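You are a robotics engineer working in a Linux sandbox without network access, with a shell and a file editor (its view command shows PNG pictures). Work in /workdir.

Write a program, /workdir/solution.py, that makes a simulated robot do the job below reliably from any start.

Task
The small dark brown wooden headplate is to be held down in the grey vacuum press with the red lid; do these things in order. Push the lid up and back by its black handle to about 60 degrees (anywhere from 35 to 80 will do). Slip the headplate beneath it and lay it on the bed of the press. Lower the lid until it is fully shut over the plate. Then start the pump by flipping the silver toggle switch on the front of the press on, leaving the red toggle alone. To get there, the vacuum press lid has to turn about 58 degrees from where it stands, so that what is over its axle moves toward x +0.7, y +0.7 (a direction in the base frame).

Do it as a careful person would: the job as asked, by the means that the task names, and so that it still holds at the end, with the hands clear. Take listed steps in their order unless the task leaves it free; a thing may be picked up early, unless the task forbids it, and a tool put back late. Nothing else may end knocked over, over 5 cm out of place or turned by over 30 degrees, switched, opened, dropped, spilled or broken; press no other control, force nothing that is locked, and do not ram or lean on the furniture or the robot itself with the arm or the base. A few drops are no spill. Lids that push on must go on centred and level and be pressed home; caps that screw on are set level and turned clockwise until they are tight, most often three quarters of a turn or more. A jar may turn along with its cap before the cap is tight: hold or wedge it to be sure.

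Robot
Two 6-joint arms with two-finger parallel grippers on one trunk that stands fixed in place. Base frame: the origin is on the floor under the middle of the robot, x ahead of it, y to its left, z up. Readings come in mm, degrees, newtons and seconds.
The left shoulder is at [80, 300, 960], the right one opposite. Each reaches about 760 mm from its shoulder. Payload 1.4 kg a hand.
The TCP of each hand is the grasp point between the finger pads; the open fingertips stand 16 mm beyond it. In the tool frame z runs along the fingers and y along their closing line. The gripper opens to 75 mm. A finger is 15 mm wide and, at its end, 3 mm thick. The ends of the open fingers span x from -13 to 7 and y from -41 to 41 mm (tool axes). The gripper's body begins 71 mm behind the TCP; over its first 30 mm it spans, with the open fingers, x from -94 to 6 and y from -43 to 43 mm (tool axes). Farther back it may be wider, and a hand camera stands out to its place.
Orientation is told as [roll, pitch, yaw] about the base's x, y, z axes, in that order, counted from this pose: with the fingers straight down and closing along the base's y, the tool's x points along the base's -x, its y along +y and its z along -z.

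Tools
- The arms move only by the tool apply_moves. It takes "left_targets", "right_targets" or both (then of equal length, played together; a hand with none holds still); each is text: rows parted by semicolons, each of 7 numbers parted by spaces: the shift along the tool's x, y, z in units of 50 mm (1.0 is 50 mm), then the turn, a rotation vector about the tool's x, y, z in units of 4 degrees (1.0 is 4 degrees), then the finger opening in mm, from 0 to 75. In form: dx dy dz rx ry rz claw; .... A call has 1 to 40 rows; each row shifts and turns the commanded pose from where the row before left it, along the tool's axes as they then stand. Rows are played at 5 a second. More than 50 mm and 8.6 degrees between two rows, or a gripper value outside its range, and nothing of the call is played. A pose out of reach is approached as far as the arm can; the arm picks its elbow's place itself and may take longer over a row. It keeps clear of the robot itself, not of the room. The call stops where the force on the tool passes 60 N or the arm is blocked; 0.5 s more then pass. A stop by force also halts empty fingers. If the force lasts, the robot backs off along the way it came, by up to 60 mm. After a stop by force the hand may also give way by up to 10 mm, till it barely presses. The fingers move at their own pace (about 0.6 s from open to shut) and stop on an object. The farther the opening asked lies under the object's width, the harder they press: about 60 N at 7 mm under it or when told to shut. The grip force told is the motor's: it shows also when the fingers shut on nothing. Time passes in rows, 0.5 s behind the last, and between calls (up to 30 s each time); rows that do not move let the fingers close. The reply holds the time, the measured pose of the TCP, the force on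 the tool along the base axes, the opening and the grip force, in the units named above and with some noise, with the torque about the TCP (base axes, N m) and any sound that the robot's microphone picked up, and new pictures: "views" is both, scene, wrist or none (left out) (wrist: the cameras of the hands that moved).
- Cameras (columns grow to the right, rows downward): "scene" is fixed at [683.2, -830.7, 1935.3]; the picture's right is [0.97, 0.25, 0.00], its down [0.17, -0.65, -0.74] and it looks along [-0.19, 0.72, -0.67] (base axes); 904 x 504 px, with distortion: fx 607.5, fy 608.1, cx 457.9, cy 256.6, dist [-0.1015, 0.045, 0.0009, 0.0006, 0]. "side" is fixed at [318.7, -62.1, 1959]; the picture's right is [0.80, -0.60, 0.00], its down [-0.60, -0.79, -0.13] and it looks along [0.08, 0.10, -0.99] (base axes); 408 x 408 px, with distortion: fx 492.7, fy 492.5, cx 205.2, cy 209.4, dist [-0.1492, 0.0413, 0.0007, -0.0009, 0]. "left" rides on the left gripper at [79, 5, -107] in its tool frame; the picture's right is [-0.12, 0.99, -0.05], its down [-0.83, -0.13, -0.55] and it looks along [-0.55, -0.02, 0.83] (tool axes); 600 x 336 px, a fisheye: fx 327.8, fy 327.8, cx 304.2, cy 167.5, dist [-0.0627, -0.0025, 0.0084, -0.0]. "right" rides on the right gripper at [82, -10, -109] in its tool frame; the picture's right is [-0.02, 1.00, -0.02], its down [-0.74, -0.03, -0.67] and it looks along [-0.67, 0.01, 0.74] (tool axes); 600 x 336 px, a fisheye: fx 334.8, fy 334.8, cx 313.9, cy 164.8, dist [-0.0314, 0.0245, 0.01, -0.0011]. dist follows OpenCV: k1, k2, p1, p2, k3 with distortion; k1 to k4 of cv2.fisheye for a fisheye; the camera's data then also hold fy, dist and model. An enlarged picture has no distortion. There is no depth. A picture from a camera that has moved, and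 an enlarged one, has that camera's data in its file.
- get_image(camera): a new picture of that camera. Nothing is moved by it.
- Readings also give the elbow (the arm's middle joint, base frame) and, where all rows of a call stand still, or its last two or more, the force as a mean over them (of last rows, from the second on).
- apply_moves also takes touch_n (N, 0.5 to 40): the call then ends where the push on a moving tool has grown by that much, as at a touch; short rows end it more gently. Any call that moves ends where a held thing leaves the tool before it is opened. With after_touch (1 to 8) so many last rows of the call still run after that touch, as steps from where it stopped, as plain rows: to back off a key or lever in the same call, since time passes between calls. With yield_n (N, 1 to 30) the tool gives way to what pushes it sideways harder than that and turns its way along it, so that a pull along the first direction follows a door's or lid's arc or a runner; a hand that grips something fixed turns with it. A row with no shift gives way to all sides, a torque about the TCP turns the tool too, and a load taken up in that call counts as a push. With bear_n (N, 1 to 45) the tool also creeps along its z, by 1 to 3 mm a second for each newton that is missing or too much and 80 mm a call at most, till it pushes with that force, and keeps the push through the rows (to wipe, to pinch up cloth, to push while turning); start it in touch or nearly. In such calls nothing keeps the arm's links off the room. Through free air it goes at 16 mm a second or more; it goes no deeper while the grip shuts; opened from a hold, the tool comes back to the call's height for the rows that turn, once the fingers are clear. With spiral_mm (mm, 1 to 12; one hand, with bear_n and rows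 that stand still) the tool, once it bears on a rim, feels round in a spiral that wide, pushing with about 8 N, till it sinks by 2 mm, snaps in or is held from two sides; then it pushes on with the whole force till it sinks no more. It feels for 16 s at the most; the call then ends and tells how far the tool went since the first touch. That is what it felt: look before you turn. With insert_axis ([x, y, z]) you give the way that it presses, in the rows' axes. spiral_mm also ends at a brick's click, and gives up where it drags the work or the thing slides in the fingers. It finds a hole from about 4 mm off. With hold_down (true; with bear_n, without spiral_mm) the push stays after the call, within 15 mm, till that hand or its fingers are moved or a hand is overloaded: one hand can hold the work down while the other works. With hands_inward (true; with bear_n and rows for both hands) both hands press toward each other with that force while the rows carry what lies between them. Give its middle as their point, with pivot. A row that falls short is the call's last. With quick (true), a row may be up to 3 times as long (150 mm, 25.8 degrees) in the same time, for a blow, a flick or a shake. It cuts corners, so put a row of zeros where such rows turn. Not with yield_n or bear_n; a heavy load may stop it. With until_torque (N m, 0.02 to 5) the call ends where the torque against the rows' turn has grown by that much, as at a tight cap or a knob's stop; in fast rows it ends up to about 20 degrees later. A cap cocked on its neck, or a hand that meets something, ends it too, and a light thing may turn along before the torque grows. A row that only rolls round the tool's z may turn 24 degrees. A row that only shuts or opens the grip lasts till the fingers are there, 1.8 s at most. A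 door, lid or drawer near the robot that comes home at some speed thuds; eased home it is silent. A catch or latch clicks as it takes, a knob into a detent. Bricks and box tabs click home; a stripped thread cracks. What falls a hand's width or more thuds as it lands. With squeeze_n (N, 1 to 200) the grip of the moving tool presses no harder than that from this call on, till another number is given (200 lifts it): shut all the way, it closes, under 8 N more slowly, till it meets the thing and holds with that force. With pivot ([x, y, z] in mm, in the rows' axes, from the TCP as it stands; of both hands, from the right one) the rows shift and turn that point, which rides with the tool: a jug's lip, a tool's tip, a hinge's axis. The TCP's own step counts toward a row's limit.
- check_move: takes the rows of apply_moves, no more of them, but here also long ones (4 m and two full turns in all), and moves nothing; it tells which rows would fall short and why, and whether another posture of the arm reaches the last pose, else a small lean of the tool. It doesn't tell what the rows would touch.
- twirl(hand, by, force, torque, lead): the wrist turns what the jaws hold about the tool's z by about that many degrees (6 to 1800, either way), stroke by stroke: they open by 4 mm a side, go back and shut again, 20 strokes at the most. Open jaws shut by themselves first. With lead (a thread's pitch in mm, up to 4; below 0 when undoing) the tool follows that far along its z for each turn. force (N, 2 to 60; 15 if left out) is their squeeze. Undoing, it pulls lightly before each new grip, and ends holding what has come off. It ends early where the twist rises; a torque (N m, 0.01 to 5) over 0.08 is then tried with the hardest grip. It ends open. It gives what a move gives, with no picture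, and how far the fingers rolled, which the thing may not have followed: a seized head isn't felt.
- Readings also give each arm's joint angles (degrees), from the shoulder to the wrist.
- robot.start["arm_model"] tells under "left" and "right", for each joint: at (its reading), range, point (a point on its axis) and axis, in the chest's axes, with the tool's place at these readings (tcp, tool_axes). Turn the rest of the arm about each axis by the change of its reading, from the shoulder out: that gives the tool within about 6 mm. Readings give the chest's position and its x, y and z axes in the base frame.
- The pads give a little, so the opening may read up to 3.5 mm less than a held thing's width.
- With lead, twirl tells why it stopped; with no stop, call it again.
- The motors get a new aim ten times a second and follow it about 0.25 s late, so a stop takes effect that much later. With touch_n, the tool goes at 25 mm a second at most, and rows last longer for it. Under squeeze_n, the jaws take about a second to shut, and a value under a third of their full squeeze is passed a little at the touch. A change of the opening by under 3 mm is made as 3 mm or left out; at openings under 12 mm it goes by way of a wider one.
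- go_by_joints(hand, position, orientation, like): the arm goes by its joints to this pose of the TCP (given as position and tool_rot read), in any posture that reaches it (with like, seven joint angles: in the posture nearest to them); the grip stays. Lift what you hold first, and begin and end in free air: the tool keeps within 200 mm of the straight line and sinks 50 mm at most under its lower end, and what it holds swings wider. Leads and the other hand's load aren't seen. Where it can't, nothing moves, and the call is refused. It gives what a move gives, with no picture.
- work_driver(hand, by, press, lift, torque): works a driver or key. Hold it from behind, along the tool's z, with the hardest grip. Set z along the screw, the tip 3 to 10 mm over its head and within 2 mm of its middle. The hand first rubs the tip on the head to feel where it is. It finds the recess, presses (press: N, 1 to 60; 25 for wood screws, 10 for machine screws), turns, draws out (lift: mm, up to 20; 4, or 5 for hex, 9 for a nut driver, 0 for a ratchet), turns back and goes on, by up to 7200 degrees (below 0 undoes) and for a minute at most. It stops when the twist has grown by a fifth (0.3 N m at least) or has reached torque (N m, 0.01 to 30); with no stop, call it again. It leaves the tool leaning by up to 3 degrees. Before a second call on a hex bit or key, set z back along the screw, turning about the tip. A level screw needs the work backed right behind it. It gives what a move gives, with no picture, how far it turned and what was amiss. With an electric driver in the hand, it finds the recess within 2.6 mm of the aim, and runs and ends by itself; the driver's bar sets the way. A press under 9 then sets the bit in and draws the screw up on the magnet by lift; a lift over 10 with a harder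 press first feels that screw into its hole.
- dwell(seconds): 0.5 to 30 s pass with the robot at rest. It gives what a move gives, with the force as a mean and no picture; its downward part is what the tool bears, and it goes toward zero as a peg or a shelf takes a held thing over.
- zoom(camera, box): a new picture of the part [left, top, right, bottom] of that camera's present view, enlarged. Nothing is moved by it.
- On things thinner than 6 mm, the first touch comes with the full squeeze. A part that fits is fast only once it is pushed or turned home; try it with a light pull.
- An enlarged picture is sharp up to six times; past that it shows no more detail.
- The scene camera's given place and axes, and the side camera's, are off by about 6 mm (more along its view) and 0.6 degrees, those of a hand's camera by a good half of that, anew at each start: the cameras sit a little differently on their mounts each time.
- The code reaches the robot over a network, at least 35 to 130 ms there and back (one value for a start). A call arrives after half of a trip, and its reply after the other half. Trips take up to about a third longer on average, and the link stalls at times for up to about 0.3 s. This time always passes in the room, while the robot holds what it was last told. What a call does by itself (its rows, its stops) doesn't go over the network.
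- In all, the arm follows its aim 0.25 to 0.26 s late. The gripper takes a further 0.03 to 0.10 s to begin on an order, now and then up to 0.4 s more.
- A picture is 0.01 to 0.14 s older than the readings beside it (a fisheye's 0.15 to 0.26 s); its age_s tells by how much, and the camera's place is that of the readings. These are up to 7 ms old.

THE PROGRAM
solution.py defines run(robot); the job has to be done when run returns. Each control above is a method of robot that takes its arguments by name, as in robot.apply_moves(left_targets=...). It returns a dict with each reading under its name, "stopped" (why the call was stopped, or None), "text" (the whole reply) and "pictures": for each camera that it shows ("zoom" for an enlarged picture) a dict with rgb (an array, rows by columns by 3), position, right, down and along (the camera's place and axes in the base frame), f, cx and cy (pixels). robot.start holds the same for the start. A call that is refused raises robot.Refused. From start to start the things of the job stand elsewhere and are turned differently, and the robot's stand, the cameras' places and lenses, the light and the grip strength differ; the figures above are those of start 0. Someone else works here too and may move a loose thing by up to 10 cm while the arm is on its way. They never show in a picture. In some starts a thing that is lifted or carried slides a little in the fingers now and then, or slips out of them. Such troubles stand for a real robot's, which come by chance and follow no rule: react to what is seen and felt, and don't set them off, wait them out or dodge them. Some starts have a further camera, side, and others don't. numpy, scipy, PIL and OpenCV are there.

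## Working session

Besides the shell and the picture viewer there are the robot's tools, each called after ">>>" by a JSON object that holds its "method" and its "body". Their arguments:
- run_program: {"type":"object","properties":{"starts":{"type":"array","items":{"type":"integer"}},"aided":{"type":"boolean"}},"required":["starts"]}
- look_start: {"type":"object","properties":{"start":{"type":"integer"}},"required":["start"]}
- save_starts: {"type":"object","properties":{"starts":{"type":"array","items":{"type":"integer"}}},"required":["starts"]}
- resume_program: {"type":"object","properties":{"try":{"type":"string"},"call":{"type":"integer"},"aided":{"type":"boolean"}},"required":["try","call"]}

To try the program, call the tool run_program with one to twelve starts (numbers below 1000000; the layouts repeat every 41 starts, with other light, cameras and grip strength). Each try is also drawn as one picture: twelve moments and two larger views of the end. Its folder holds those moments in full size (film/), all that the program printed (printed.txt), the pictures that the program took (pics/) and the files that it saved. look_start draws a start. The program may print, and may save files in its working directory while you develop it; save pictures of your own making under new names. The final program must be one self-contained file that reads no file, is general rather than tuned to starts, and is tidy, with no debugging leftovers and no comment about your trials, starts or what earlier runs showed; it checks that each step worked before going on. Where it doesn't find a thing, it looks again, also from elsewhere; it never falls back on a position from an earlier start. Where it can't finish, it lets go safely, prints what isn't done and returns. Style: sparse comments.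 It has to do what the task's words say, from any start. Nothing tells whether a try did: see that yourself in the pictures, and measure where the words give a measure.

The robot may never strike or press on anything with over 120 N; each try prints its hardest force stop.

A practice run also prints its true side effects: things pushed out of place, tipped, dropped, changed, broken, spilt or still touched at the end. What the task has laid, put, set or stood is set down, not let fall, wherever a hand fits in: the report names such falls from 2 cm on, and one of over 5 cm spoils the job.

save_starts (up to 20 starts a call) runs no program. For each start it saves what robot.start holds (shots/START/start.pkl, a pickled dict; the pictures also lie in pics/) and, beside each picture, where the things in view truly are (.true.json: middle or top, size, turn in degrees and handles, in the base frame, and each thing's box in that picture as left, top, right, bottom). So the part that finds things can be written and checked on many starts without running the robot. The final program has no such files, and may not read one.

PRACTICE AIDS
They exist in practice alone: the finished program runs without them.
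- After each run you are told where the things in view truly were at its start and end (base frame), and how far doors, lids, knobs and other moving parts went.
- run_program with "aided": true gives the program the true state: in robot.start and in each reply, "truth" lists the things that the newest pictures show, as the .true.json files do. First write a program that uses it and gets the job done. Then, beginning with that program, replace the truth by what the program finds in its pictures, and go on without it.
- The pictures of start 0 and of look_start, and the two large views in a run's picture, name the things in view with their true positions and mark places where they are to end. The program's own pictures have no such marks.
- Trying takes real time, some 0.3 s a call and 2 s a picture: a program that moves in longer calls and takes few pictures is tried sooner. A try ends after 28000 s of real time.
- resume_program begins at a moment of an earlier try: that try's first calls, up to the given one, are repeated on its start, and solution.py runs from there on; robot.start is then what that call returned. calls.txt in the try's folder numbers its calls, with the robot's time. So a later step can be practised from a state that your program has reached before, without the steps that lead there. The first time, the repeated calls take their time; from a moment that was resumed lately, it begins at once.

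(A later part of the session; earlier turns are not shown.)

>>> {"method": "run_program", "body": {"starts": [431,432,433,434,435,436,437,438,439,440], "aided": false}}

```text
start 431: the program ran to its end; ended at 361 s after 220 calls; force stops 0; side effects: none; picture: runs/051_start431/film.png
truly, at the start (base frame, mm): vacuum press lid middle [634.0, -379.0, 1002.0], turned to -0.0 degrees (shut 0.0, open 95.0); walnut headplate middle [619.0, -115.0, 864.0], turned 151.0 degrees; vacuum press bed top [635.0, -379.0, 971.0], turned -92.0 degrees; vacuum press pump switch middle [493.0, -243.0, 901.0], turned to -0.0 degrees (shut 0.0, open 50.0); vacuum press vent valve middle [490.0, -323.0, 901.0], turned to -0.0 degrees (shut 0.0, open 50.0); vacuum press diaphragm middle [635.0, -379.0, 995.0], slid to -0.0 (shut 0.0, open 20.0)
truly, at the end (base frame, mm): vacuum press lid middle [634.0, -379.0, 1002.0], turned to 0.0 degrees (shut 0.0, open 95.0); walnut headplate middle [634.0, -382.0, 978.0], turned 177.0 degrees; vacuum press bed top [635.0, -379.0, 971.0], turned -92.0 degrees; vacuum press pump switch middle [493.0, -243.0, 916.0], turned to 50.0 degrees (shut 0.0, open 50.0); vacuum press vent valve middle [490.0, -323.0, 901.0], turned to -0.0 degrees (shut 0.0, open 50.0); vacuum press diaphragm middle [635.0, -379.0, 986.0], slid to 8.8 (shut 0.0, open 20.0)
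truly, parts that move: vacuum press lid turns from 0 (shut) to 95 (open) degrees: -0 at the start, -0 to 52 on the way, 0 at the end; vacuum press pump switch turns from 0 (shut) to 50 (open) degrees: -0 at the start, -0 to 50 on the way, 50 at the end; vacuum press vent valve turns from 0 (shut) to 50 (open) degrees: -0 at the start, -0 to -0 on the way, -0 at the end; vacuum press diaphragm slides from 0 (shut) to 20 (open) mm: -0 at the start, -0 to 8.8 on the way, 8.8 at the end
Done: the headplate is in the shut press and the pump is on.

start 432: the program ran to its end; ended at 648 s after 345 calls; force stops 0; side effects: none; picture: runs/051_start432/film.png
truly, at the start (base frame, mm): vacuum press lid middle [627.0, -327.0, 1006.0], turned to -0.0 degrees (shut 0.0, open 95.0); walnut headplate middle [652.0, -51.0, 867.0], turned -97.0 degrees; vacuum press bed top [628.0, -327.0, 974.0], turned -89.0 degrees; vacuum press pump switch middle [478.0, -201.0, 905.0], turned to -0.0 degrees (shut 0.0, open 50.0); vacuum press vent valve middle [480.0, -281.0, 905.0], turned to -0.0 degrees (shut 0.0, open 50.0); vacuum press diaphragm middle [628.0, -327.0, 999.0], slid to -0.0 (shut 0.0, open 20.0)
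truly, at the end (base frame, mm): vacuum press lid middle [627.0, -327.0, 1006.0], turned to 0.0 degrees (shut 0.0, open 95.0); walnut headplate middle [618.0, -327.0, 981.0], turned 2.0 degrees; vacuum press bed top [628.0, -327.0, 974.0], turned -89.0 degrees; vacuum press pump switch middle [478.0, -201.0, 920.0], turned to 50.0 degrees (shut 0.0, open 50.0); vacuum press vent valve middle [480.0, -281.0, 905.0], turned to -0.0 degrees (shut 0.0, open 50.0); vacuum press diaphragm middle [628.0, -327.0, 990.0], slid to 8.5 (shut 0.0, open 20.0)
truly, parts that move: vacuum press lid turns from 0 (shut) to 95 (open) degrees: -0 at the start, -0 to 53.2 on the way, 0 at the end; vacuum press pump switch turns from 0 (shut) to 50 (open) degrees: -0 at the start, -0 to 50 on the way, 50 at the end; vacuum press vent valve turns from 0 (shut) to 50 (open) degrees: -0 at the start, -0 to -0 on the way, -0 at the end; vacuum press diaphragm slides from 0 (shut) to 20 (open) mm: -0 at the start, -0 to 8.5 on the way, 8.5 at the end
Trying again: the headplate slipped.
Trying again: the headplate slipped.
Trying again: the right hand slipped off.
Done: the headplate is in the shut press and the pump is on.

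start 433: the program ran to its end; ended at 433 s after 234 calls; force stops 0; side effects: none; picture: runs/051_start433/film.png
truly, at the start (base frame, mm): vacuum press lid middle [694.0, -200.0, 1009.0], turned to -0.0 degrees (shut 0.0, open 95.0); walnut headplate middle [677.0, 112.0, 871.0], turned 14.0 degrees; vacuum press bed top [696.0, -200.0, 978.0], turned -84.0 degrees; vacuum press pump switch middle [534.0, -87.0, 908.0], turned to -0.0 degrees (shut 0.0, open 50.0); vacuum press vent valve middle [543.0, -167.0, 908.0], turned to -0.0 degrees (shut 0.0, open 50.0)
truly, at the end (base frame, mm): vacuum press lid middle [694.0, -200.0, 1009.0], turned to 0.0 degrees (shut 0.0, open 95.0); walnut headplate middle [697.0, -202.0, 985.0], turned 7.0 degrees; vacuum press bed top [696.0, -200.0, 978.0], turned -84.0 degrees; vacuum press pump switch middle [534.0, -87.0, 923.0], turned to 50.0 degrees (shut 0.0, open 50.0); vacuum press vent valve middle [543.0, -167.0, 908.0], turned to -0.0 degrees (shut 0.0, open 50.0)
truly, parts that move: vacuum press lid turns from 0 (shut) to 95 (open) degrees: -0 at the start, -0 to 49.6 on the way, 0 at the end; vacuum press pump switch turns from 0 (shut) to 50 (open) degrees: -0 at the start, -0 to 50 on the way, 50 at the end; vacuum press vent valve turns from 0 (shut) to 50 (open) degrees: -0 at the start, -0 to -0 on the way, -0 at the end; vacuum press diaphragm slides from 0 (shut) to 20 (open) mm: -0 at the start, -0 to 8.8 on the way, 8.8 at the end
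Trying again: the right hand slipped off.
Done: the headplate is in the shut press and the pump is on.

start 434: the program ran to its end; ended at 369 s after 222 calls; force stops 0; side effects: none; picture: runs/051_start434/film.png
truly, at the start (base frame, mm): vacuum press lid middle [736.0, 270.0, 1005.0], turned to -0.0 degrees (shut 0.0, open 95.0); walnut headplate middle [438.0, 359.0, 867.0], turned 33.0 degrees; vacuum press bed top [737.0, 271.0, 974.0], turned -40.0 degrees; vacuum press pump switch middle [542.0, 241.0, 904.0], turned to -0.0 degrees (shut 0.0, open 50.0); vacuum press vent valve middle [603.0, 190.0, 904.0], turned to -0.0 degrees (shut 0.0, open 50.0)
truly, at the end (base frame, mm): vacuum press lid middle [736.0, 270.0, 1005.0], turned to 0.0 degrees (shut 0.0, open 95.0); walnut headplate middle [712.0, 295.0, 981.0], turned 40.0 degrees; vacuum press bed top [737.0, 271.0, 974.0], turned -40.0 degrees; vacuum press pump switch middle [542.0, 241.0, 919.0], turned to 50.0 degrees (shut 0.0, open 50.0); vacuum press vent valve middle [603.0, 190.0, 904.0], turned to -0.0 degrees (shut 0.0, open 50.0)
truly, parts that move: vacuum press lid turns from 0 (shut) to 95 (open) degrees: -0 at the start, -0 to 47.1 on the way, 0 at the end; vacuum press pump switch turns from 0 (shut) to 50 (open) degrees: -0 at the start, -0 to 50 on the way, 50 at the end; vacuum press vent valve turns from 0 (shut) to 50 (open) degrees: -0 at the start, -0 to -0 on the way, -0 at the end; vacuum press diaphragm slides from 0 (shut) to 20 (open) mm: -0 at the start, -0 to -0 on the way, -0 at the end
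Done: the headplate is in the shut press and the pump is on.

start 435: the program ran to its end; ended at 699 s after 339 calls; force stops 0; side effects: none; picture: runs/051_start435/film.png
truly, at the start (base frame, mm): vacuum press lid middle [542.0, -242.0, 1007.0], turned to -0.0 degrees (shut 0.0, open 95.0); walnut headplate middle [461.0, 31.0, 869.0], turned 140.0 degrees; vacuum press bed top [544.0, -242.0, 976.0], turned -83.0 degrees; vacuum press pump switch middle [381.0, -131.0, 906.0], turned to -0.0 degrees (shut 0.0, open 50.0); vacuum press vent valve middle [391.0, -210.0, 906.0], turned to -0.0 degrees (shut 0.0, open 50.0)
truly, at the end (base frame, mm): vacuum press lid middle [542.0, -242.0, 1007.0], turned to 0.0 degrees (shut 0.0, open 95.0); walnut headplate middle [550.0, -242.0, 983.0], turned 177.0 degrees; vacuum press bed top [544.0, -242.0, 976.0], turned -83.0 degrees; vacuum press pump switch middle [381.0, -131.0, 921.0], turned to 50.0 degrees (shut 0.0, open 50.0); vacuum press vent valve middle [391.0, -210.0, 906.0], turned to -0.0 degrees (shut 0.0, open 50.0); vacuum press diaphragm middle [544.0, -242.0, 992.0], slid to 8.5 (shut 0.0, open 20.0)
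truly, parts that move: vacuum press lid turns from 0 (shut) to 95 (open) degrees: -0 at the start, -0 to 58 on the way, 0 at the end; vacuum press pump switch turns from 0 (shut) to 50 (open) degrees: -0 at the start, -0 to 50 on the way, 50 at the end; vacuum press vent valve turns from 0 (shut) to 50 (open) degrees: -0 at the start, -0 to -0 on the way, -0 at the end; vacuum press diaphragm slides from 0 (shut) to 20 (open) mm: -0 at the start, -0 to 8.5 on the way, 8.5 at the end
Trying again: the headplate slipped.
Trying again: the headplate slipped.
Trying again: the headplate slipped.
Trying again: the headplate slipped.
Done: the headplate is in the shut press and the pump is on.

start 436: the program ran to its end; ended at 573 s after 305 calls; force stops 0; side effects: none; picture: runs/051_start436/film.png
truly, at the start (base frame, mm): vacuum press lid middle [660.0, -351.0, 1001.0], turned to -0.0 degrees (shut 0.0, open 95.0); walnut headplate middle [560.0, -89.0, 863.0], turned -41.0 degrees; vacuum press bed top [661.0, -351.0, 970.0], turned -89.0 degrees; vacuum press pump switch middle [511.0, -224.0, 901.0], turned to -0.0 degrees (shut 0.0, open 50.0); vacuum press vent valve middle [513.0, -304.0, 901.0], turned to -0.0 degrees (shut 0.0, open 50.0); vacuum press diaphragm middle [661.0, -351.0, 995.0], slid to -0.0 (shut 0.0, open 20.0)
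truly, at the end (base frame, mm): vacuum press lid middle [660.0, -351.0, 1001.0], turned to 0.0 degrees (shut 0.0, open 95.0); walnut headplate middle [664.0, -354.0, 977.0], turned 1.0 degrees; vacuum press bed top [661.0, -351.0, 970.0], turned -89.0 degrees; vacuum press pump switch middle [511.0, -224.0, 916.0], turned to 50.0 degrees (shut 0.0, open 50.0); vacuum press vent valve middle [513.0, -304.0, 901.0], turned to -0.0 degrees (shut 0.0, open 50.0); vacuum press diaphragm middle [661.0, -351.0, 986.0], slid to 8.8 (shut 0.0, open 20.0)
truly, parts that move: vacuum press lid turns from 0 (shut) to 95 (open) degrees: -0 at the start, -0 to 52.5 on the way, 0 at the end; vacuum press pump switch turns from 0 (shut) to 50 (open) degrees: -0 at the start, -0 to 50 on the way, 50 at the end; vacuum press vent valve turns from 0 (shut) to 50 (open) degrees: -0 at the start, -0 to -0 on the way, -0 at the end; vacuum press diaphragm slides from 0 (shut) to 20 (open) mm: -0 at the start, -0 to 8.8 on the way, 8.8 at the end
Trying again: the headplate is not seen where it was.
Trying again: the headplate slipped.
Done: the headplate is in the shut press and the pump is on.

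start 437: the program ran to its end; ended at 417 s after 214 calls; force stops 0; side effects: none; picture: runs/051_start437/film.png
truly, at the start (base frame, mm): vacuum press lid middle [594.0, -161.0, 997.0], turned to -0.0 degrees (shut 0.0, open 95.0); walnut headplate middle [671.0, 126.0, 859.0], turned -31.0 degrees; vacuum press bed top [596.0, -161.0, 966.0], turned -84.0 degrees; vacuum press pump switch middle [436.0, -46.0, 897.0], turned to -0.0 degrees (shut 0.0, open 50.0); vacuum press vent valve middle [444.0, -125.0, 897.0], turned to -0.0 degrees (shut 0.0, open 50.0)
truly, at the end (base frame, mm): vacuum press lid middle [594.0, -161.0, 997.0], turned to 0.0 degrees (shut 0.0, open 95.0); walnut headplate middle [598.0, -163.0, 973.0], turned -24.0 degrees; vacuum press bed top [596.0, -161.0, 966.0], turned -84.0 degrees; vacuum press pump switch middle [436.0, -46.0, 912.0], turned to 50.0 degrees (shut 0.0, open 50.0); vacuum press vent valve middle [444.0, -125.0, 897.0], turned to -0.0 degrees (shut 0.0, open 50.0); vacuum press diaphragm middle [596.0, -161.0, 982.0], slid to 8.5 (shut 0.0, open 20.0)
truly, parts that move: vacuum press lid turns from 0 (shut) to 95 (open) degrees: -0 at the start, -0 to 55.8 on the way, 0 at the end; vacuum press pump switch turns from 0 (shut) to 50 (open) degrees: -0 at the start, -0 to 50 on the way, 50 at the end; vacuum press vent valve turns from 0 (shut) to 50 (open) degrees: -0 at the start, -0 to -0 on the way, -0 at the end; vacuum press diaphragm slides from 0 (shut) to 20 (open) mm: -0 at the start, -0 to 8.5 on the way, 8.5 at the end
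Done: the headplate is in the shut press and the pump is on.

start 438: the program ran to its end; ended at 541 s after 265 calls; force stops 0; side effects: none; picture: runs/051_start438/film.png
truly, at the start (base frame, mm): vacuum press lid middle [647.0, -356.0, 1001.0], turned to -0.0 degrees (shut 0.0, open 95.0); walnut headplate middle [742.0, -69.0, 863.0], turned -124.0 degrees; vacuum press bed top [649.0, -356.0, 970.0], turned -91.0 degrees; vacuum press pump switch middle [504.0, -223.0, 900.0], turned to -0.0 degrees (shut 0.0, open 50.0); vacuum press vent valve middle [502.0, -303.0, 900.0], turned to -0.0 degrees (shut 0.0, open 50.0); vacuum press diaphragm middle [649.0, -356.0, 994.0], slid to -0.0 (shut 0.0, open 20.0)
truly, at the end (base frame, mm): vacuum press lid middle [647.0, -356.0, 1001.0], turned to 0.0 degrees (shut 0.0, open 95.0); walnut headplate middle [631.0, -355.0, 977.0], turned -179.0 degrees; vacuum press bed top [649.0, -356.0, 970.0], turned -91.0 degrees; vacuum press pump switch middle [504.0, -223.0, 915.0], turned to 50.0 degrees (shut 0.0, open 50.0); vacuum press vent valve middle [502.0, -303.0, 900.0], turned to -0.0 degrees (shut 0.0, open 50.0); vacuum press diaphragm middle [649.0, -356.0, 985.0], slid to 8.8 (shut 0.0, open 20.0)
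truly, parts that move: vacuum press lid turns from 0 (shut) to 95 (open) degrees: -0 at the start, -0 to 51.4 on the way, 0 at the end; vacuum press pump switch turns from 0 (shut) to 50 (open) degrees: -0 at the start, -0 to 50 on the way, 50 at the end; vacuum press vent valve turns from 0 (shut) to 50 (open) degrees: -0 at the start, -0 to -0 on the way, -0 at the end; vacuum press diaphragm slides from 0 (shut) to 20 (open) mm: -0 at the start, -0 to 8.8 on the way, 8.8 at the end
Done: the headplate is in the shut press and the pump is on.

start 439: the program ran to its end; ended at 357 s after 194 calls; force stops 0; side effects: none; picture: runs/051_start439/film.png
truly, at the start (base frame, mm): vacuum press lid middle [618.0, 44.0, 1006.0], turned to -0.0 degrees (shut 0.0, open 95.0); walnut headplate middle [374.0, 174.0, 868.0], turned -94.0 degrees; vacuum press bed top [619.0, 45.0, 975.0], turned -44.0 degrees; vacuum press pump switch middle [422.0, 30.0, 905.0], turned to -0.0 degrees (shut 0.0, open 50.0); vacuum press vent valve middle [480.0, -25.0, 905.0], turned to -0.0 degrees (shut 0.0, open 50.0); vacuum press diaphragm middle [619.0, 45.0, 999.0], slid to -0.0 (shut 0.0, open 20.0); maple headplate middle [799.0, 470.0, 868.0], turned 141.0 degrees
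truly, at the end (base frame, mm): vacuum press lid middle [618.0, 44.0, 1006.0], turned to 0.0 degrees (shut 0.0, open 95.0); walnut headplate middle [629.0, 54.0, 981.0], turned 16.0 degrees; vacuum press bed top [619.0, 45.0, 975.0], turned -44.0 degrees; vacuum press pump switch middle [422.0, 30.0, 920.0], turned to 50.0 degrees (shut 0.0, open 50.0); vacuum press vent valve middle [480.0, -25.0, 905.0], turned to -0.0 degrees (shut 0.0, open 50.0)
truly, parts that move: vacuum press lid turns from 0 (shut) to 95 (open) degrees: -0 at the start, -0 to 55.1 on the way, 0 at the end; vacuum press pump switch turns from 0 (shut) to 50 (open) degrees: -0 at the start, -0 to 50 on the way, 50 at the end; vacuum press vent valve turns from 0 (shut) to 50 (open) degrees: -0 at the start, -0 to -0 on the way, -0 at the end; vacuum press diaphragm slides from 0 (shut) to 20 (open) mm: -0 at the start, -0 to 8.8 on the way, 8.8 at the end
Done: the headplate is in the shut press and the pump is on.

start 440: the program ran to its end; ended at 570 s after 290 calls; force stops 0; side effects: none; picture: runs/051_start440/film.png
truly, at the start (base frame, mm): vacuum press lid middle [633.0, -385.0, 1007.0], turned to -0.0 degrees (shut 0.0, open 95.0); walnut headplate middle [644.0, -113.0, 869.0], turned -53.0 degrees; vacuum press bed top [635.0, -385.0, 976.0], turned -94.0 degrees; vacuum press pump switch middle [498.0, -244.0, 907.0], turned to -0.0 degrees (shut 0.0, open 50.0); vacuum press vent valve middle [491.0, -324.0, 907.0], turned to -0.0 degrees (shut 0.0, open 50.0)
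truly, at the end (base frame, mm): vacuum press lid middle [633.0, -385.0, 1007.0], turned to 0.0 degrees (shut 0.0, open 95.0); walnut headplate middle [638.0, -390.0, 983.0], turned -5.0 degrees; vacuum press bed top [635.0, -385.0, 976.0], turned -94.0 degrees; vacuum press pump switch middle [498.0, -244.0, 921.0], turned to 50.0 degrees (shut 0.0, open 50.0); vacuum press vent valve middle [491.0, -324.0, 907.0], turned to -0.0 degrees (shut 0.0, open 50.0); vacuum press diaphragm middle [635.0, -385.0, 992.0], slid to 8.5 (shut 0.0, open 20.0)
truly, parts that move: vacuum press lid turns from 0 (shut) to 95 (open) degrees: -0 at the start, -0 to 51.1 on the way, 0 at the end; vacuum press pump switch turns from 0 (shut) to 50 (open) degrees: -0 at the start, -0 to 50 on the way, 50 at the end; vacuum press vent valve turns from 0 (shut) to 50 (open) degrees: -0 at the start, -0 to -0 on the way, -0 at the end; vacuum press diaphragm slides from 0 (shut) to 20 (open) mm: -0 at the start, -0 to 8.5 on the way, 8.5 at the end
Trying again: the headplate is not seen where it was.
Trying again: the headplate slipped.
Done: the headplate is in the shut press and the pump is on.
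```

```bash
cd /workdir && ./cl 051 435; ./mk z_dbg
```

```text
g2@0 z2@3 a2@6 z2@9 a2@16 g1@20 a1@24 g1@26 a5@28 g1@49 a3@50 g1@53 a43@54 g1@129 z4@130 a1@139 z1@139 a1@164 g1@165 a1@170 g1@171 z2@171 a1@182 z1@182 a2@208 g1@209 a1@211 g1@212 a10@214 g1@224 a1@229 g1@230 a7@232 z2@238 a1@247 z1@247 a6@271 g1@278 a2@280 g1@282 a10@284 z2@293 a2@304 z1@306 a4@331 g1@336 a1@338 g1@339 a6@341 z2@348 a2@359 z1@361 a4@385 g1@391 a3@393 g1@395 a7@397 z2@406 a2@416 z1@419 a4@444 g1@450 a1@452 g1@453 a7@455 z2@463 a2@474 z1@476 a4@500 g1@506 a1@509 g1@510 a5@512 g1@518 a2@528 g1@531 a7@533 z2@540 a1@546 z3@546 a4@552 g1@564 a1@565 g1@566 a42@567 g1@637 z2@638 a4@640 g1@658 a1@661 g1@662 a18@664 g1@691 z1@692 a1
```

>>> {"method": "run_program", "body": {"starts": [435,432], "aided": true}}

```text
start 435: the program ran to its end; ended at 583 s after 308 calls; force stops 0; side effects: none; picture: runs/052_start435/film.png
truly, at the start (base frame, mm): vacuum press lid middle [542.0, -242.0, 1007.0], turned to -0.0 degrees (shut 0.0, open 95.0); walnut headplate middle [461.0, 31.0, 869.0], turned 140.0 degrees; vacuum press bed top [544.0, -242.0, 976.0], turned -83.0 degrees; vacuum press pump switch middle [381.0, -131.0, 906.0], turned to -0.0 degrees (shut 0.0, open 50.0); vacuum press vent valve middle [391.0, -210.0, 906.0], turned to -0.0 degrees (shut 0.0, open 50.0)
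truly, at the end (base frame, mm): vacuum press lid middle [542.0, -242.0, 1007.0], turned to 0.0 degrees (shut 0.0, open 95.0); walnut headplate middle [548.0, -244.0, 983.0], turned -173.0 degrees; vacuum press bed top [544.0, -242.0, 976.0], turned -83.0 degrees; vacuum press pump switch middle [381.0, -131.0, 921.0], turned to 50.0 degrees (shut 0.0, open 50.0); vacuum press vent valve middle [391.0, -210.0, 906.0], turned to -0.0 degrees (shut 0.0, open 50.0); vacuum press diaphragm middle [544.0, -242.0, 992.0], slid to 8.5 (shut 0.0, open 20.0)
truly, parts that move: vacuum press lid turns from 0 (shut) to 95 (open) degrees: -0 at the start, -0 to 58.2 on the way, 0 at the end; vacuum press pump switch turns from 0 (shut) to 50 (open) degrees: -0 at the start, -0 to 50 on the way, 50 at the end; vacuum press vent valve turns from 0 (shut) to 50 (open) degrees: -0 at the start, -0 to -0 on the way, -0 at the end; vacuum press diaphragm slides from 0 (shut) to 20 (open) mm: -0 at the start, -0 to 8.5 on the way, 8.5 at the end
Trying again: the headplate slipped.
Trying again: the headplate slipped.
Done: the headplate is in the shut press and the pump is on.

start 432: the program ran to its end; ended at 547 s after 286 calls; force stops 0; side effects: none; picture: runs/052_start432/film.png
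truly, at the start (base frame, mm): vacuum press lid middle [627.0, -327.0, 1006.0], turned to -0.0 degrees (shut 0.0, open 95.0); walnut headplate middle [652.0, -51.0, 867.0], turned -97.0 degrees; vacuum press bed top [628.0, -327.0, 974.0], turned -89.0 degrees; vacuum press pump switch middle [478.0, -201.0, 905.0], turned to -0.0 degrees (shut 0.0, open 50.0); vacuum press vent valve middle [480.0, -281.0, 905.0], turned to -0.0 degrees (shut 0.0, open 50.0); vacuum press diaphragm middle [628.0, -327.0, 999.0], slid to -0.0 (shut 0.0, open 20.0)
truly, at the end (base frame, mm): vacuum press lid middle [627.0, -327.0, 1006.0], turned to 0.0 degrees (shut 0.0, open 95.0); walnut headplate middle [625.0, -332.0, 981.0], turned 1.0 degrees; vacuum press bed top [628.0, -327.0, 974.0], turned -89.0 degrees; vacuum press pump switch middle [478.0, -201.0, 920.0], turned to 50.0 degrees (shut 0.0, open 50.0); vacuum press vent valve middle [480.0, -281.0, 905.0], turned to -0.0 degrees (shut 0.0, open 50.0); vacuum press diaphragm middle [628.0, -327.0, 990.0], slid to 8.5 (shut 0.0, open 20.0)
truly, parts that move: vacuum press lid turns from 0 (shut) to 95 (open) degrees: -0 at the start, -0 to 53.3 on the way, 0 at the end; vacuum press pump switch turns from 0 (shut) to 50 (open) degrees: -0 at the start, -0 to 50 on the way, 50 at the end; vacuum press vent valve turns from 0 (shut) to 50 (open) degrees: -0 at the start, -0 to -0 on the way, -0 at the end; vacuum press diaphragm slides from 0 (shut) to 20 (open) mm: -0 at the start, -0 to 8.5 on the way, 8.5 at the end
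Done: the headplate is in the shut press and the pump is on.
```

```bash
cd /workdir && ./mk && cmp solution.py final_c.py; W=190 ./lg 052 435 75 400 | grep -v " look \|  travel\| travel \|LOAD_PLATE" | sed 's/\[lid [0-9.]* sw -0//' | awk '/SHUT_LID/{exit}{print}' | cut -c1-175 | head -80
```

```text
 75 114.2 push [5.8 0. 1.7] at [-99. 0.8 129.9] off [-0.4 1.8 -0.7] F [-10.7 -0.9 -4.9] 7.4  pl [-49.5 280.9 -107.] 133]
 76 115.9 push [5.8 0. 1.5] at [-96.1 0.6 135.6] off [-0.4 1.6 -1.] F [-9.8 -1.3 -3.6] 7.4  pl [-49.5 280.9 -107.] 133]
 77 117.9 push [5.9 0. 1.1] at [-92.1 0.1 143.4] off [-1.8 1.1 -3.3] F [-11.4 0. -3.2] 7.3  pl [-49.5 280.9 -107.] 133]
 78 119.5 push [6. 0. 1.] at [-87.1 0.2 152.7] off [-1.8 1.2 -2.2] F [-11.4 -0.1 -5.5] 7.2  pl [-49.5 280.9 -107.] 133]
 79 121.2 push [6.1 0. 0.8] at [-81.2 0.1 161.9] off [-1.5 1.1 -1.9] F [-11.1 0.5 -3.6] 7.1  pl [-49.5 280.9 -107.] 133]
 80 123.0 push [6.1 0. 0.6] at [-74.9 0. 171.1] off [-1.3 1. -1.3] F [-10.2 0.6 -3.2] 7.0  pl [-49.5 280.9 -107.] 133]
 81 125.0 push [6.2 0. 0.3] at [-66.8 0.1 181.6] off [-0.3 1.1 0.1] F [-9. 0.1 -4.4] 7.0  pl [-49.5 280.9 -107.] 133]
 82 127.1 push [6.1 0. -0.2] at [-57.5 0.4 191.7] off [0.3 1.4 0.1] F [-8.9 -0.5 -3.8] 6.5  pl [-49.5 280.9 -107.] 133]
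 83 128.2 TEXT ['stopped in row 1 (right hand): the held thing left the tool; ']
 84 130.5 push [5.9 0. -0.7] at [-46.8 0.2 202.5] off [1.6 1.2 1.4] F [-9.3 -0.6 -2.8] 5.9  pl [-49.5 280.9 -107.] 133]
 85 133.3 push [5.4 0. -1.4] at [-37.6 -0.2 210.6] off [0.2 0.8 -0.2] F [-9.4 0.3 -2.6] 5.8  pl [-49.5 280.9 -107.] 133]
 86 135.9 push [5.1 0. -1.8] at [-27.2 0.1 218.6] off [0.1 1.1 -0.5] F [-9. -1. -1.7] 5.5  pl [-49.5 280.9 -107.] 133]
 87 138.4 push [4.8 0. -2.3] at [-17.3 -0.1 225.5] off [-0.9 0.9 -1.2] F [-8.9 0.3 -0.1] 5.4  pl [-49.5 280.9 -107.] 133]
 88 140.8 push [4.7 0. -2.5] at [-7.4 0.5 231.8] off [-0.9 1.5 -0.8] F [-9. -0.1 -1.3] 5.2  pl [-49.5 280.9 -107.] 133]
 89 143.4 push [4.6 0. -2.7] at [3.8 0.5 237.9] off [-0.4 1.5 -0.8] F [-8.5 -1.1 -2.1] 5.0  pl [-49.5 280.9 -107.] 133]
 90 146.2 push [4.4 0. -3.] at [14.5 0.4 243.4] off [-0.9 1.4 -0.7] F [-9.3 0.9 -1.9] 5.0  pl [-49.5 280.9 -107.] 133]
 91 148.7 push [4.5 0. -3.] at [21.4 -0.1 246.5] off [-0.1 0.9 -0.2] F [-5. 1.1 2.] 5.0  pl [-49.5 280.9 -107.] 133]
 92 150.7 push [4.4 0. -3.1] at [22.8 -0. 247.2] off [-0.4 1. -0.2] F [-8.5 1.6 -1.9] 5.0  pl [-49.5 280.9 -107.] 133]
 93 151.9 push [0. 0. 2.] at [22.4 0.2 250.2] off [-0.4 0.3 3.1] F [0.8 0.4 0.2] 5.2  pl [-49.5 280.9 -107.] 133]
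 94 153.4 out [2.5 -1.3 302.4]  pl [-49.5 280.9 -107.] 133]
 96 154.6 OPEN_LID cpu 12  pl [-49.5 280.9 -107.] 133]
102 164.1 plate True (([-49.8, 281.1, -107.]), 132.6)  pl [-49.5 280.9 -107.] 133]
102 164.1 plan (6.5, 'left', ([4.2, -0. , 13.8]), ([-0.5, 0. , -0.8]), (([-75., 278., -107.]), 178), (None,))
112 206.3 plate True (([-49.9, 281.2, -107.]), 132.5)  pl [-49.5 280.9 -107.] 133]
112 206.3 plan (6.5, 'left', ([4.2, -0. , 13.8]), ([-0.5, 0. , -0.8]), (([-75., 278., -107.]), 177), (None,))
115 233.2 settle [-52.8 284.3 -49.2] miss [-0.9 0.4 -2.2 0.3 0.3 0.3]
117 234.2 plate None (([-50.2, 283.3, -107.]), 132.5)  pl [-49.5 280.9 -107.] 133]
118 236.0 settle [-53.1 286.4 -71.2] miss [-0.8 -0.4 0.2 -0.1 -0.2 0.1]
120 237.0 plate None (([-49.2, 282.2, -107.]), 132.7)  pl [-49.5 280.9 -107.] 133]
122 239.8 settle [-52.1 285.3 -79.2] miss [0.9 -0.1 0.8 0.2 0.2 0.4]
123 240.8 settle [-52.1 285.3 -93.2] miss [-0.3 -0.2 -0.9 0. -0.1 -0.4]
124 242.8 grip (0,) 59.2
125 244.3 out [-53.1 287.1 -52.9]  pl [-50.2 283. -107.] 133]
126 245.0 TEXT ['stopped in row 1 (left hand): the held thing left the tool; ']
126 245.0 !! the headplate slipped 
126 245.0 !! the headplate slipped [-0.8 -0.5 -0.2 -0.1 0.1 -0.3]
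126 245.0 BACK_OFF cpu 52  pl [-49.1 283.9 -107.] 133]
131 254.3 plate True (([-50., 284., -107.]), 133.4)  pl [-49.1 283.9 -107.] 133]
131 254.3 plan (6.5, 'left', ([4.2, -0. , 13.8]), ([-0.5, 0. , -0.8]), (([-75., 278., -107.]), 163), (None,))
133 279.8 grip (75.0,) 74.6
134 280.6 settle [-52.9 287.1 -49.2] miss [2. 0.1 -0.9 -0.4 0.6 -0.6]
136 281.6 plate None (([-50.4, 285.6, -107.]), 133.4)  pl [-49.1 283.9 -107.] 133]
137 283.7 settle [-53.3 288.7 -71.2] miss [-1.1 -0.8 -0.4 0.2 0. 0.2]
139 284.7 plate None (([-49.3, 284.6, -107.]), 133.4)  pl [-49.1 283.9 -107.] 133]
143 288.9 settle [-52.2 287.7 -79.2] miss [0.6 1.4 1.6 -0.1 0. -0.1]
145 290.6 settle [-52.2 287.7 -93.2] miss [1.8 -0.1 0.5 0. 0.2 0.1]
146 292.5 grip (0,) 59.5
147 293.9 out [-53.9 289.3 -55.2]  pl [-52.1 284.3 -107.] 133]
148 294.8 TEXT ['stopped in row 1 (left hand): the held thing left the tool; ']
148 294.8 !! the headplate slipped 
148 294.8 !! the headplate slipped [3.7 0.6 2.2 0.4 0.8 0.2]
148 294.8 BACK_OFF cpu 72  pl [-52.2 283.3 -107.] 134]
153 304.0 plate True (([-52.9, 284.1, -107.]), 133.8)  pl [-52.2 283.3 -107.] 134]
153 304.0 plan (6.4, 'left', ([4.2, -0. , 13.8]), ([-0.5, 0. , -0.8]), (([-75., 278., -107.]), 164), (None,))
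155 329.7 grip (75.0,) 74.6
156 330.4 settle [-55.9 287.1 -49.2] miss [1.4 1.6 0.6 -0.3 0.3 -0.3]
158 331.6 plate None (([-52.8, 286. , -107.]), 133.6)  pl [-52.2 283.3 -107.] 134]
164 337.6 settle [-55.7 289. -71.2] miss [2.3 -0.7 1.6 -0. 0.2 0.]
166 338.6 plate None (([-51.9, 284.9, -107.]), 133.6)  pl [-52.2 283.3 -107.] 134]
168 341.2 settle [-54.8 288. -79.2] miss [1. 0.5 0.6 -0. 0.3 -0.2]
169 342.2 settle [-54.8 288. -93.2] miss [-0.1 -0. -0.3 0.1 0.3 0.2]
170 344.1 grip (0,) 59.3
171 345.5 out [-56.8 290.4 -54.4]  pl [-54.8 286.6 -68.] 134]
172 346.2 settle [-54.8 288. -49.2] miss [-0.1 0.3 0. -0.2 -0. -0.4]
175 348.4 load [-0. -0.3 -0.8 0.1 -0.2 -0.3] [-51.5 285.5 -62.6]  pl [-52.1 284.3 -63.] 134]
176 352.0 carry left [-78. 278.8 -47.2] to [-79. 278.8 -49.6] [-40. 26. 86. 39. -16. -26.]  pl [-74.1 276.9 -61.] 164]
179 354.2 load [0.1 -0.1 0.1 0. 0.1 0.1] [-74. 278.1 -60.5]  pl [-74.1 276.9 -61.] 164]
180 355.0 settle [-79. 278.8 -49.6] miss [-0.5 -0.3 -0.4 -0.1 0.1 -0.2]
181 356.2 settle [-79. 278.8 -83.6] miss [2.6 0.3 0. 0.3 0.2 0.4]
182 357.4 line [-79. 278.8 -96.6] miss [-2.4 -0.3 -2.3 0.1 -0.2 -0.3]  pl [-74.2 275.9 -106.] 164]
183 358.1 push [-0. -0. -2.] at [-78.8 278. -93.8] off [0.2 -0.8 2.8] F [0.9 -0.5 4.1] 59.4  pl [-74.2 275.9 -106.] 164]
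184 358.9 push [0. 0. 0.] at [-78.1 278.1 -93.2] off [0.6 0.1 0.6] F [0.1 1.1 1.4] 59.4  pl [-74.2 275.9 -106.] 165]
185 360.1 grip (75.0,) 75.0
186 361.4 out [-79.2 280.1 -58.9]  pl [-74.2 275.9 -107.] 165]
190 370.1 plate True (([-74.2, 276.7, -107.]), 164.6)  pl [-74.2 275.9 -107.] 165]
190 370.1 plan (0.0, 'right', ([21.9, -0. , 12.4]), ([-0.7, 0. , -0.7]), None, (None,))
193 399.4 grip (75.0,) 75.0
195 400.9 settle [-95.4 282.5 -50.6] miss [-2. 0.5 -1.3 -0.1 -0.1 -0.1]
197 402.2 plate None (([-74.3, 277.1, -107.]), 164.4)  pl [-74.2 275.9 -107.] 165]
198 404.7 settle [-95.4 283. -72.6] miss [0.3 0.4 0.8 0.1 -0.1 0.2]
```

```bash
cd /workdir && cmp solution.py final_c.py && echo "final build in place"
```

```text
final build in place
```

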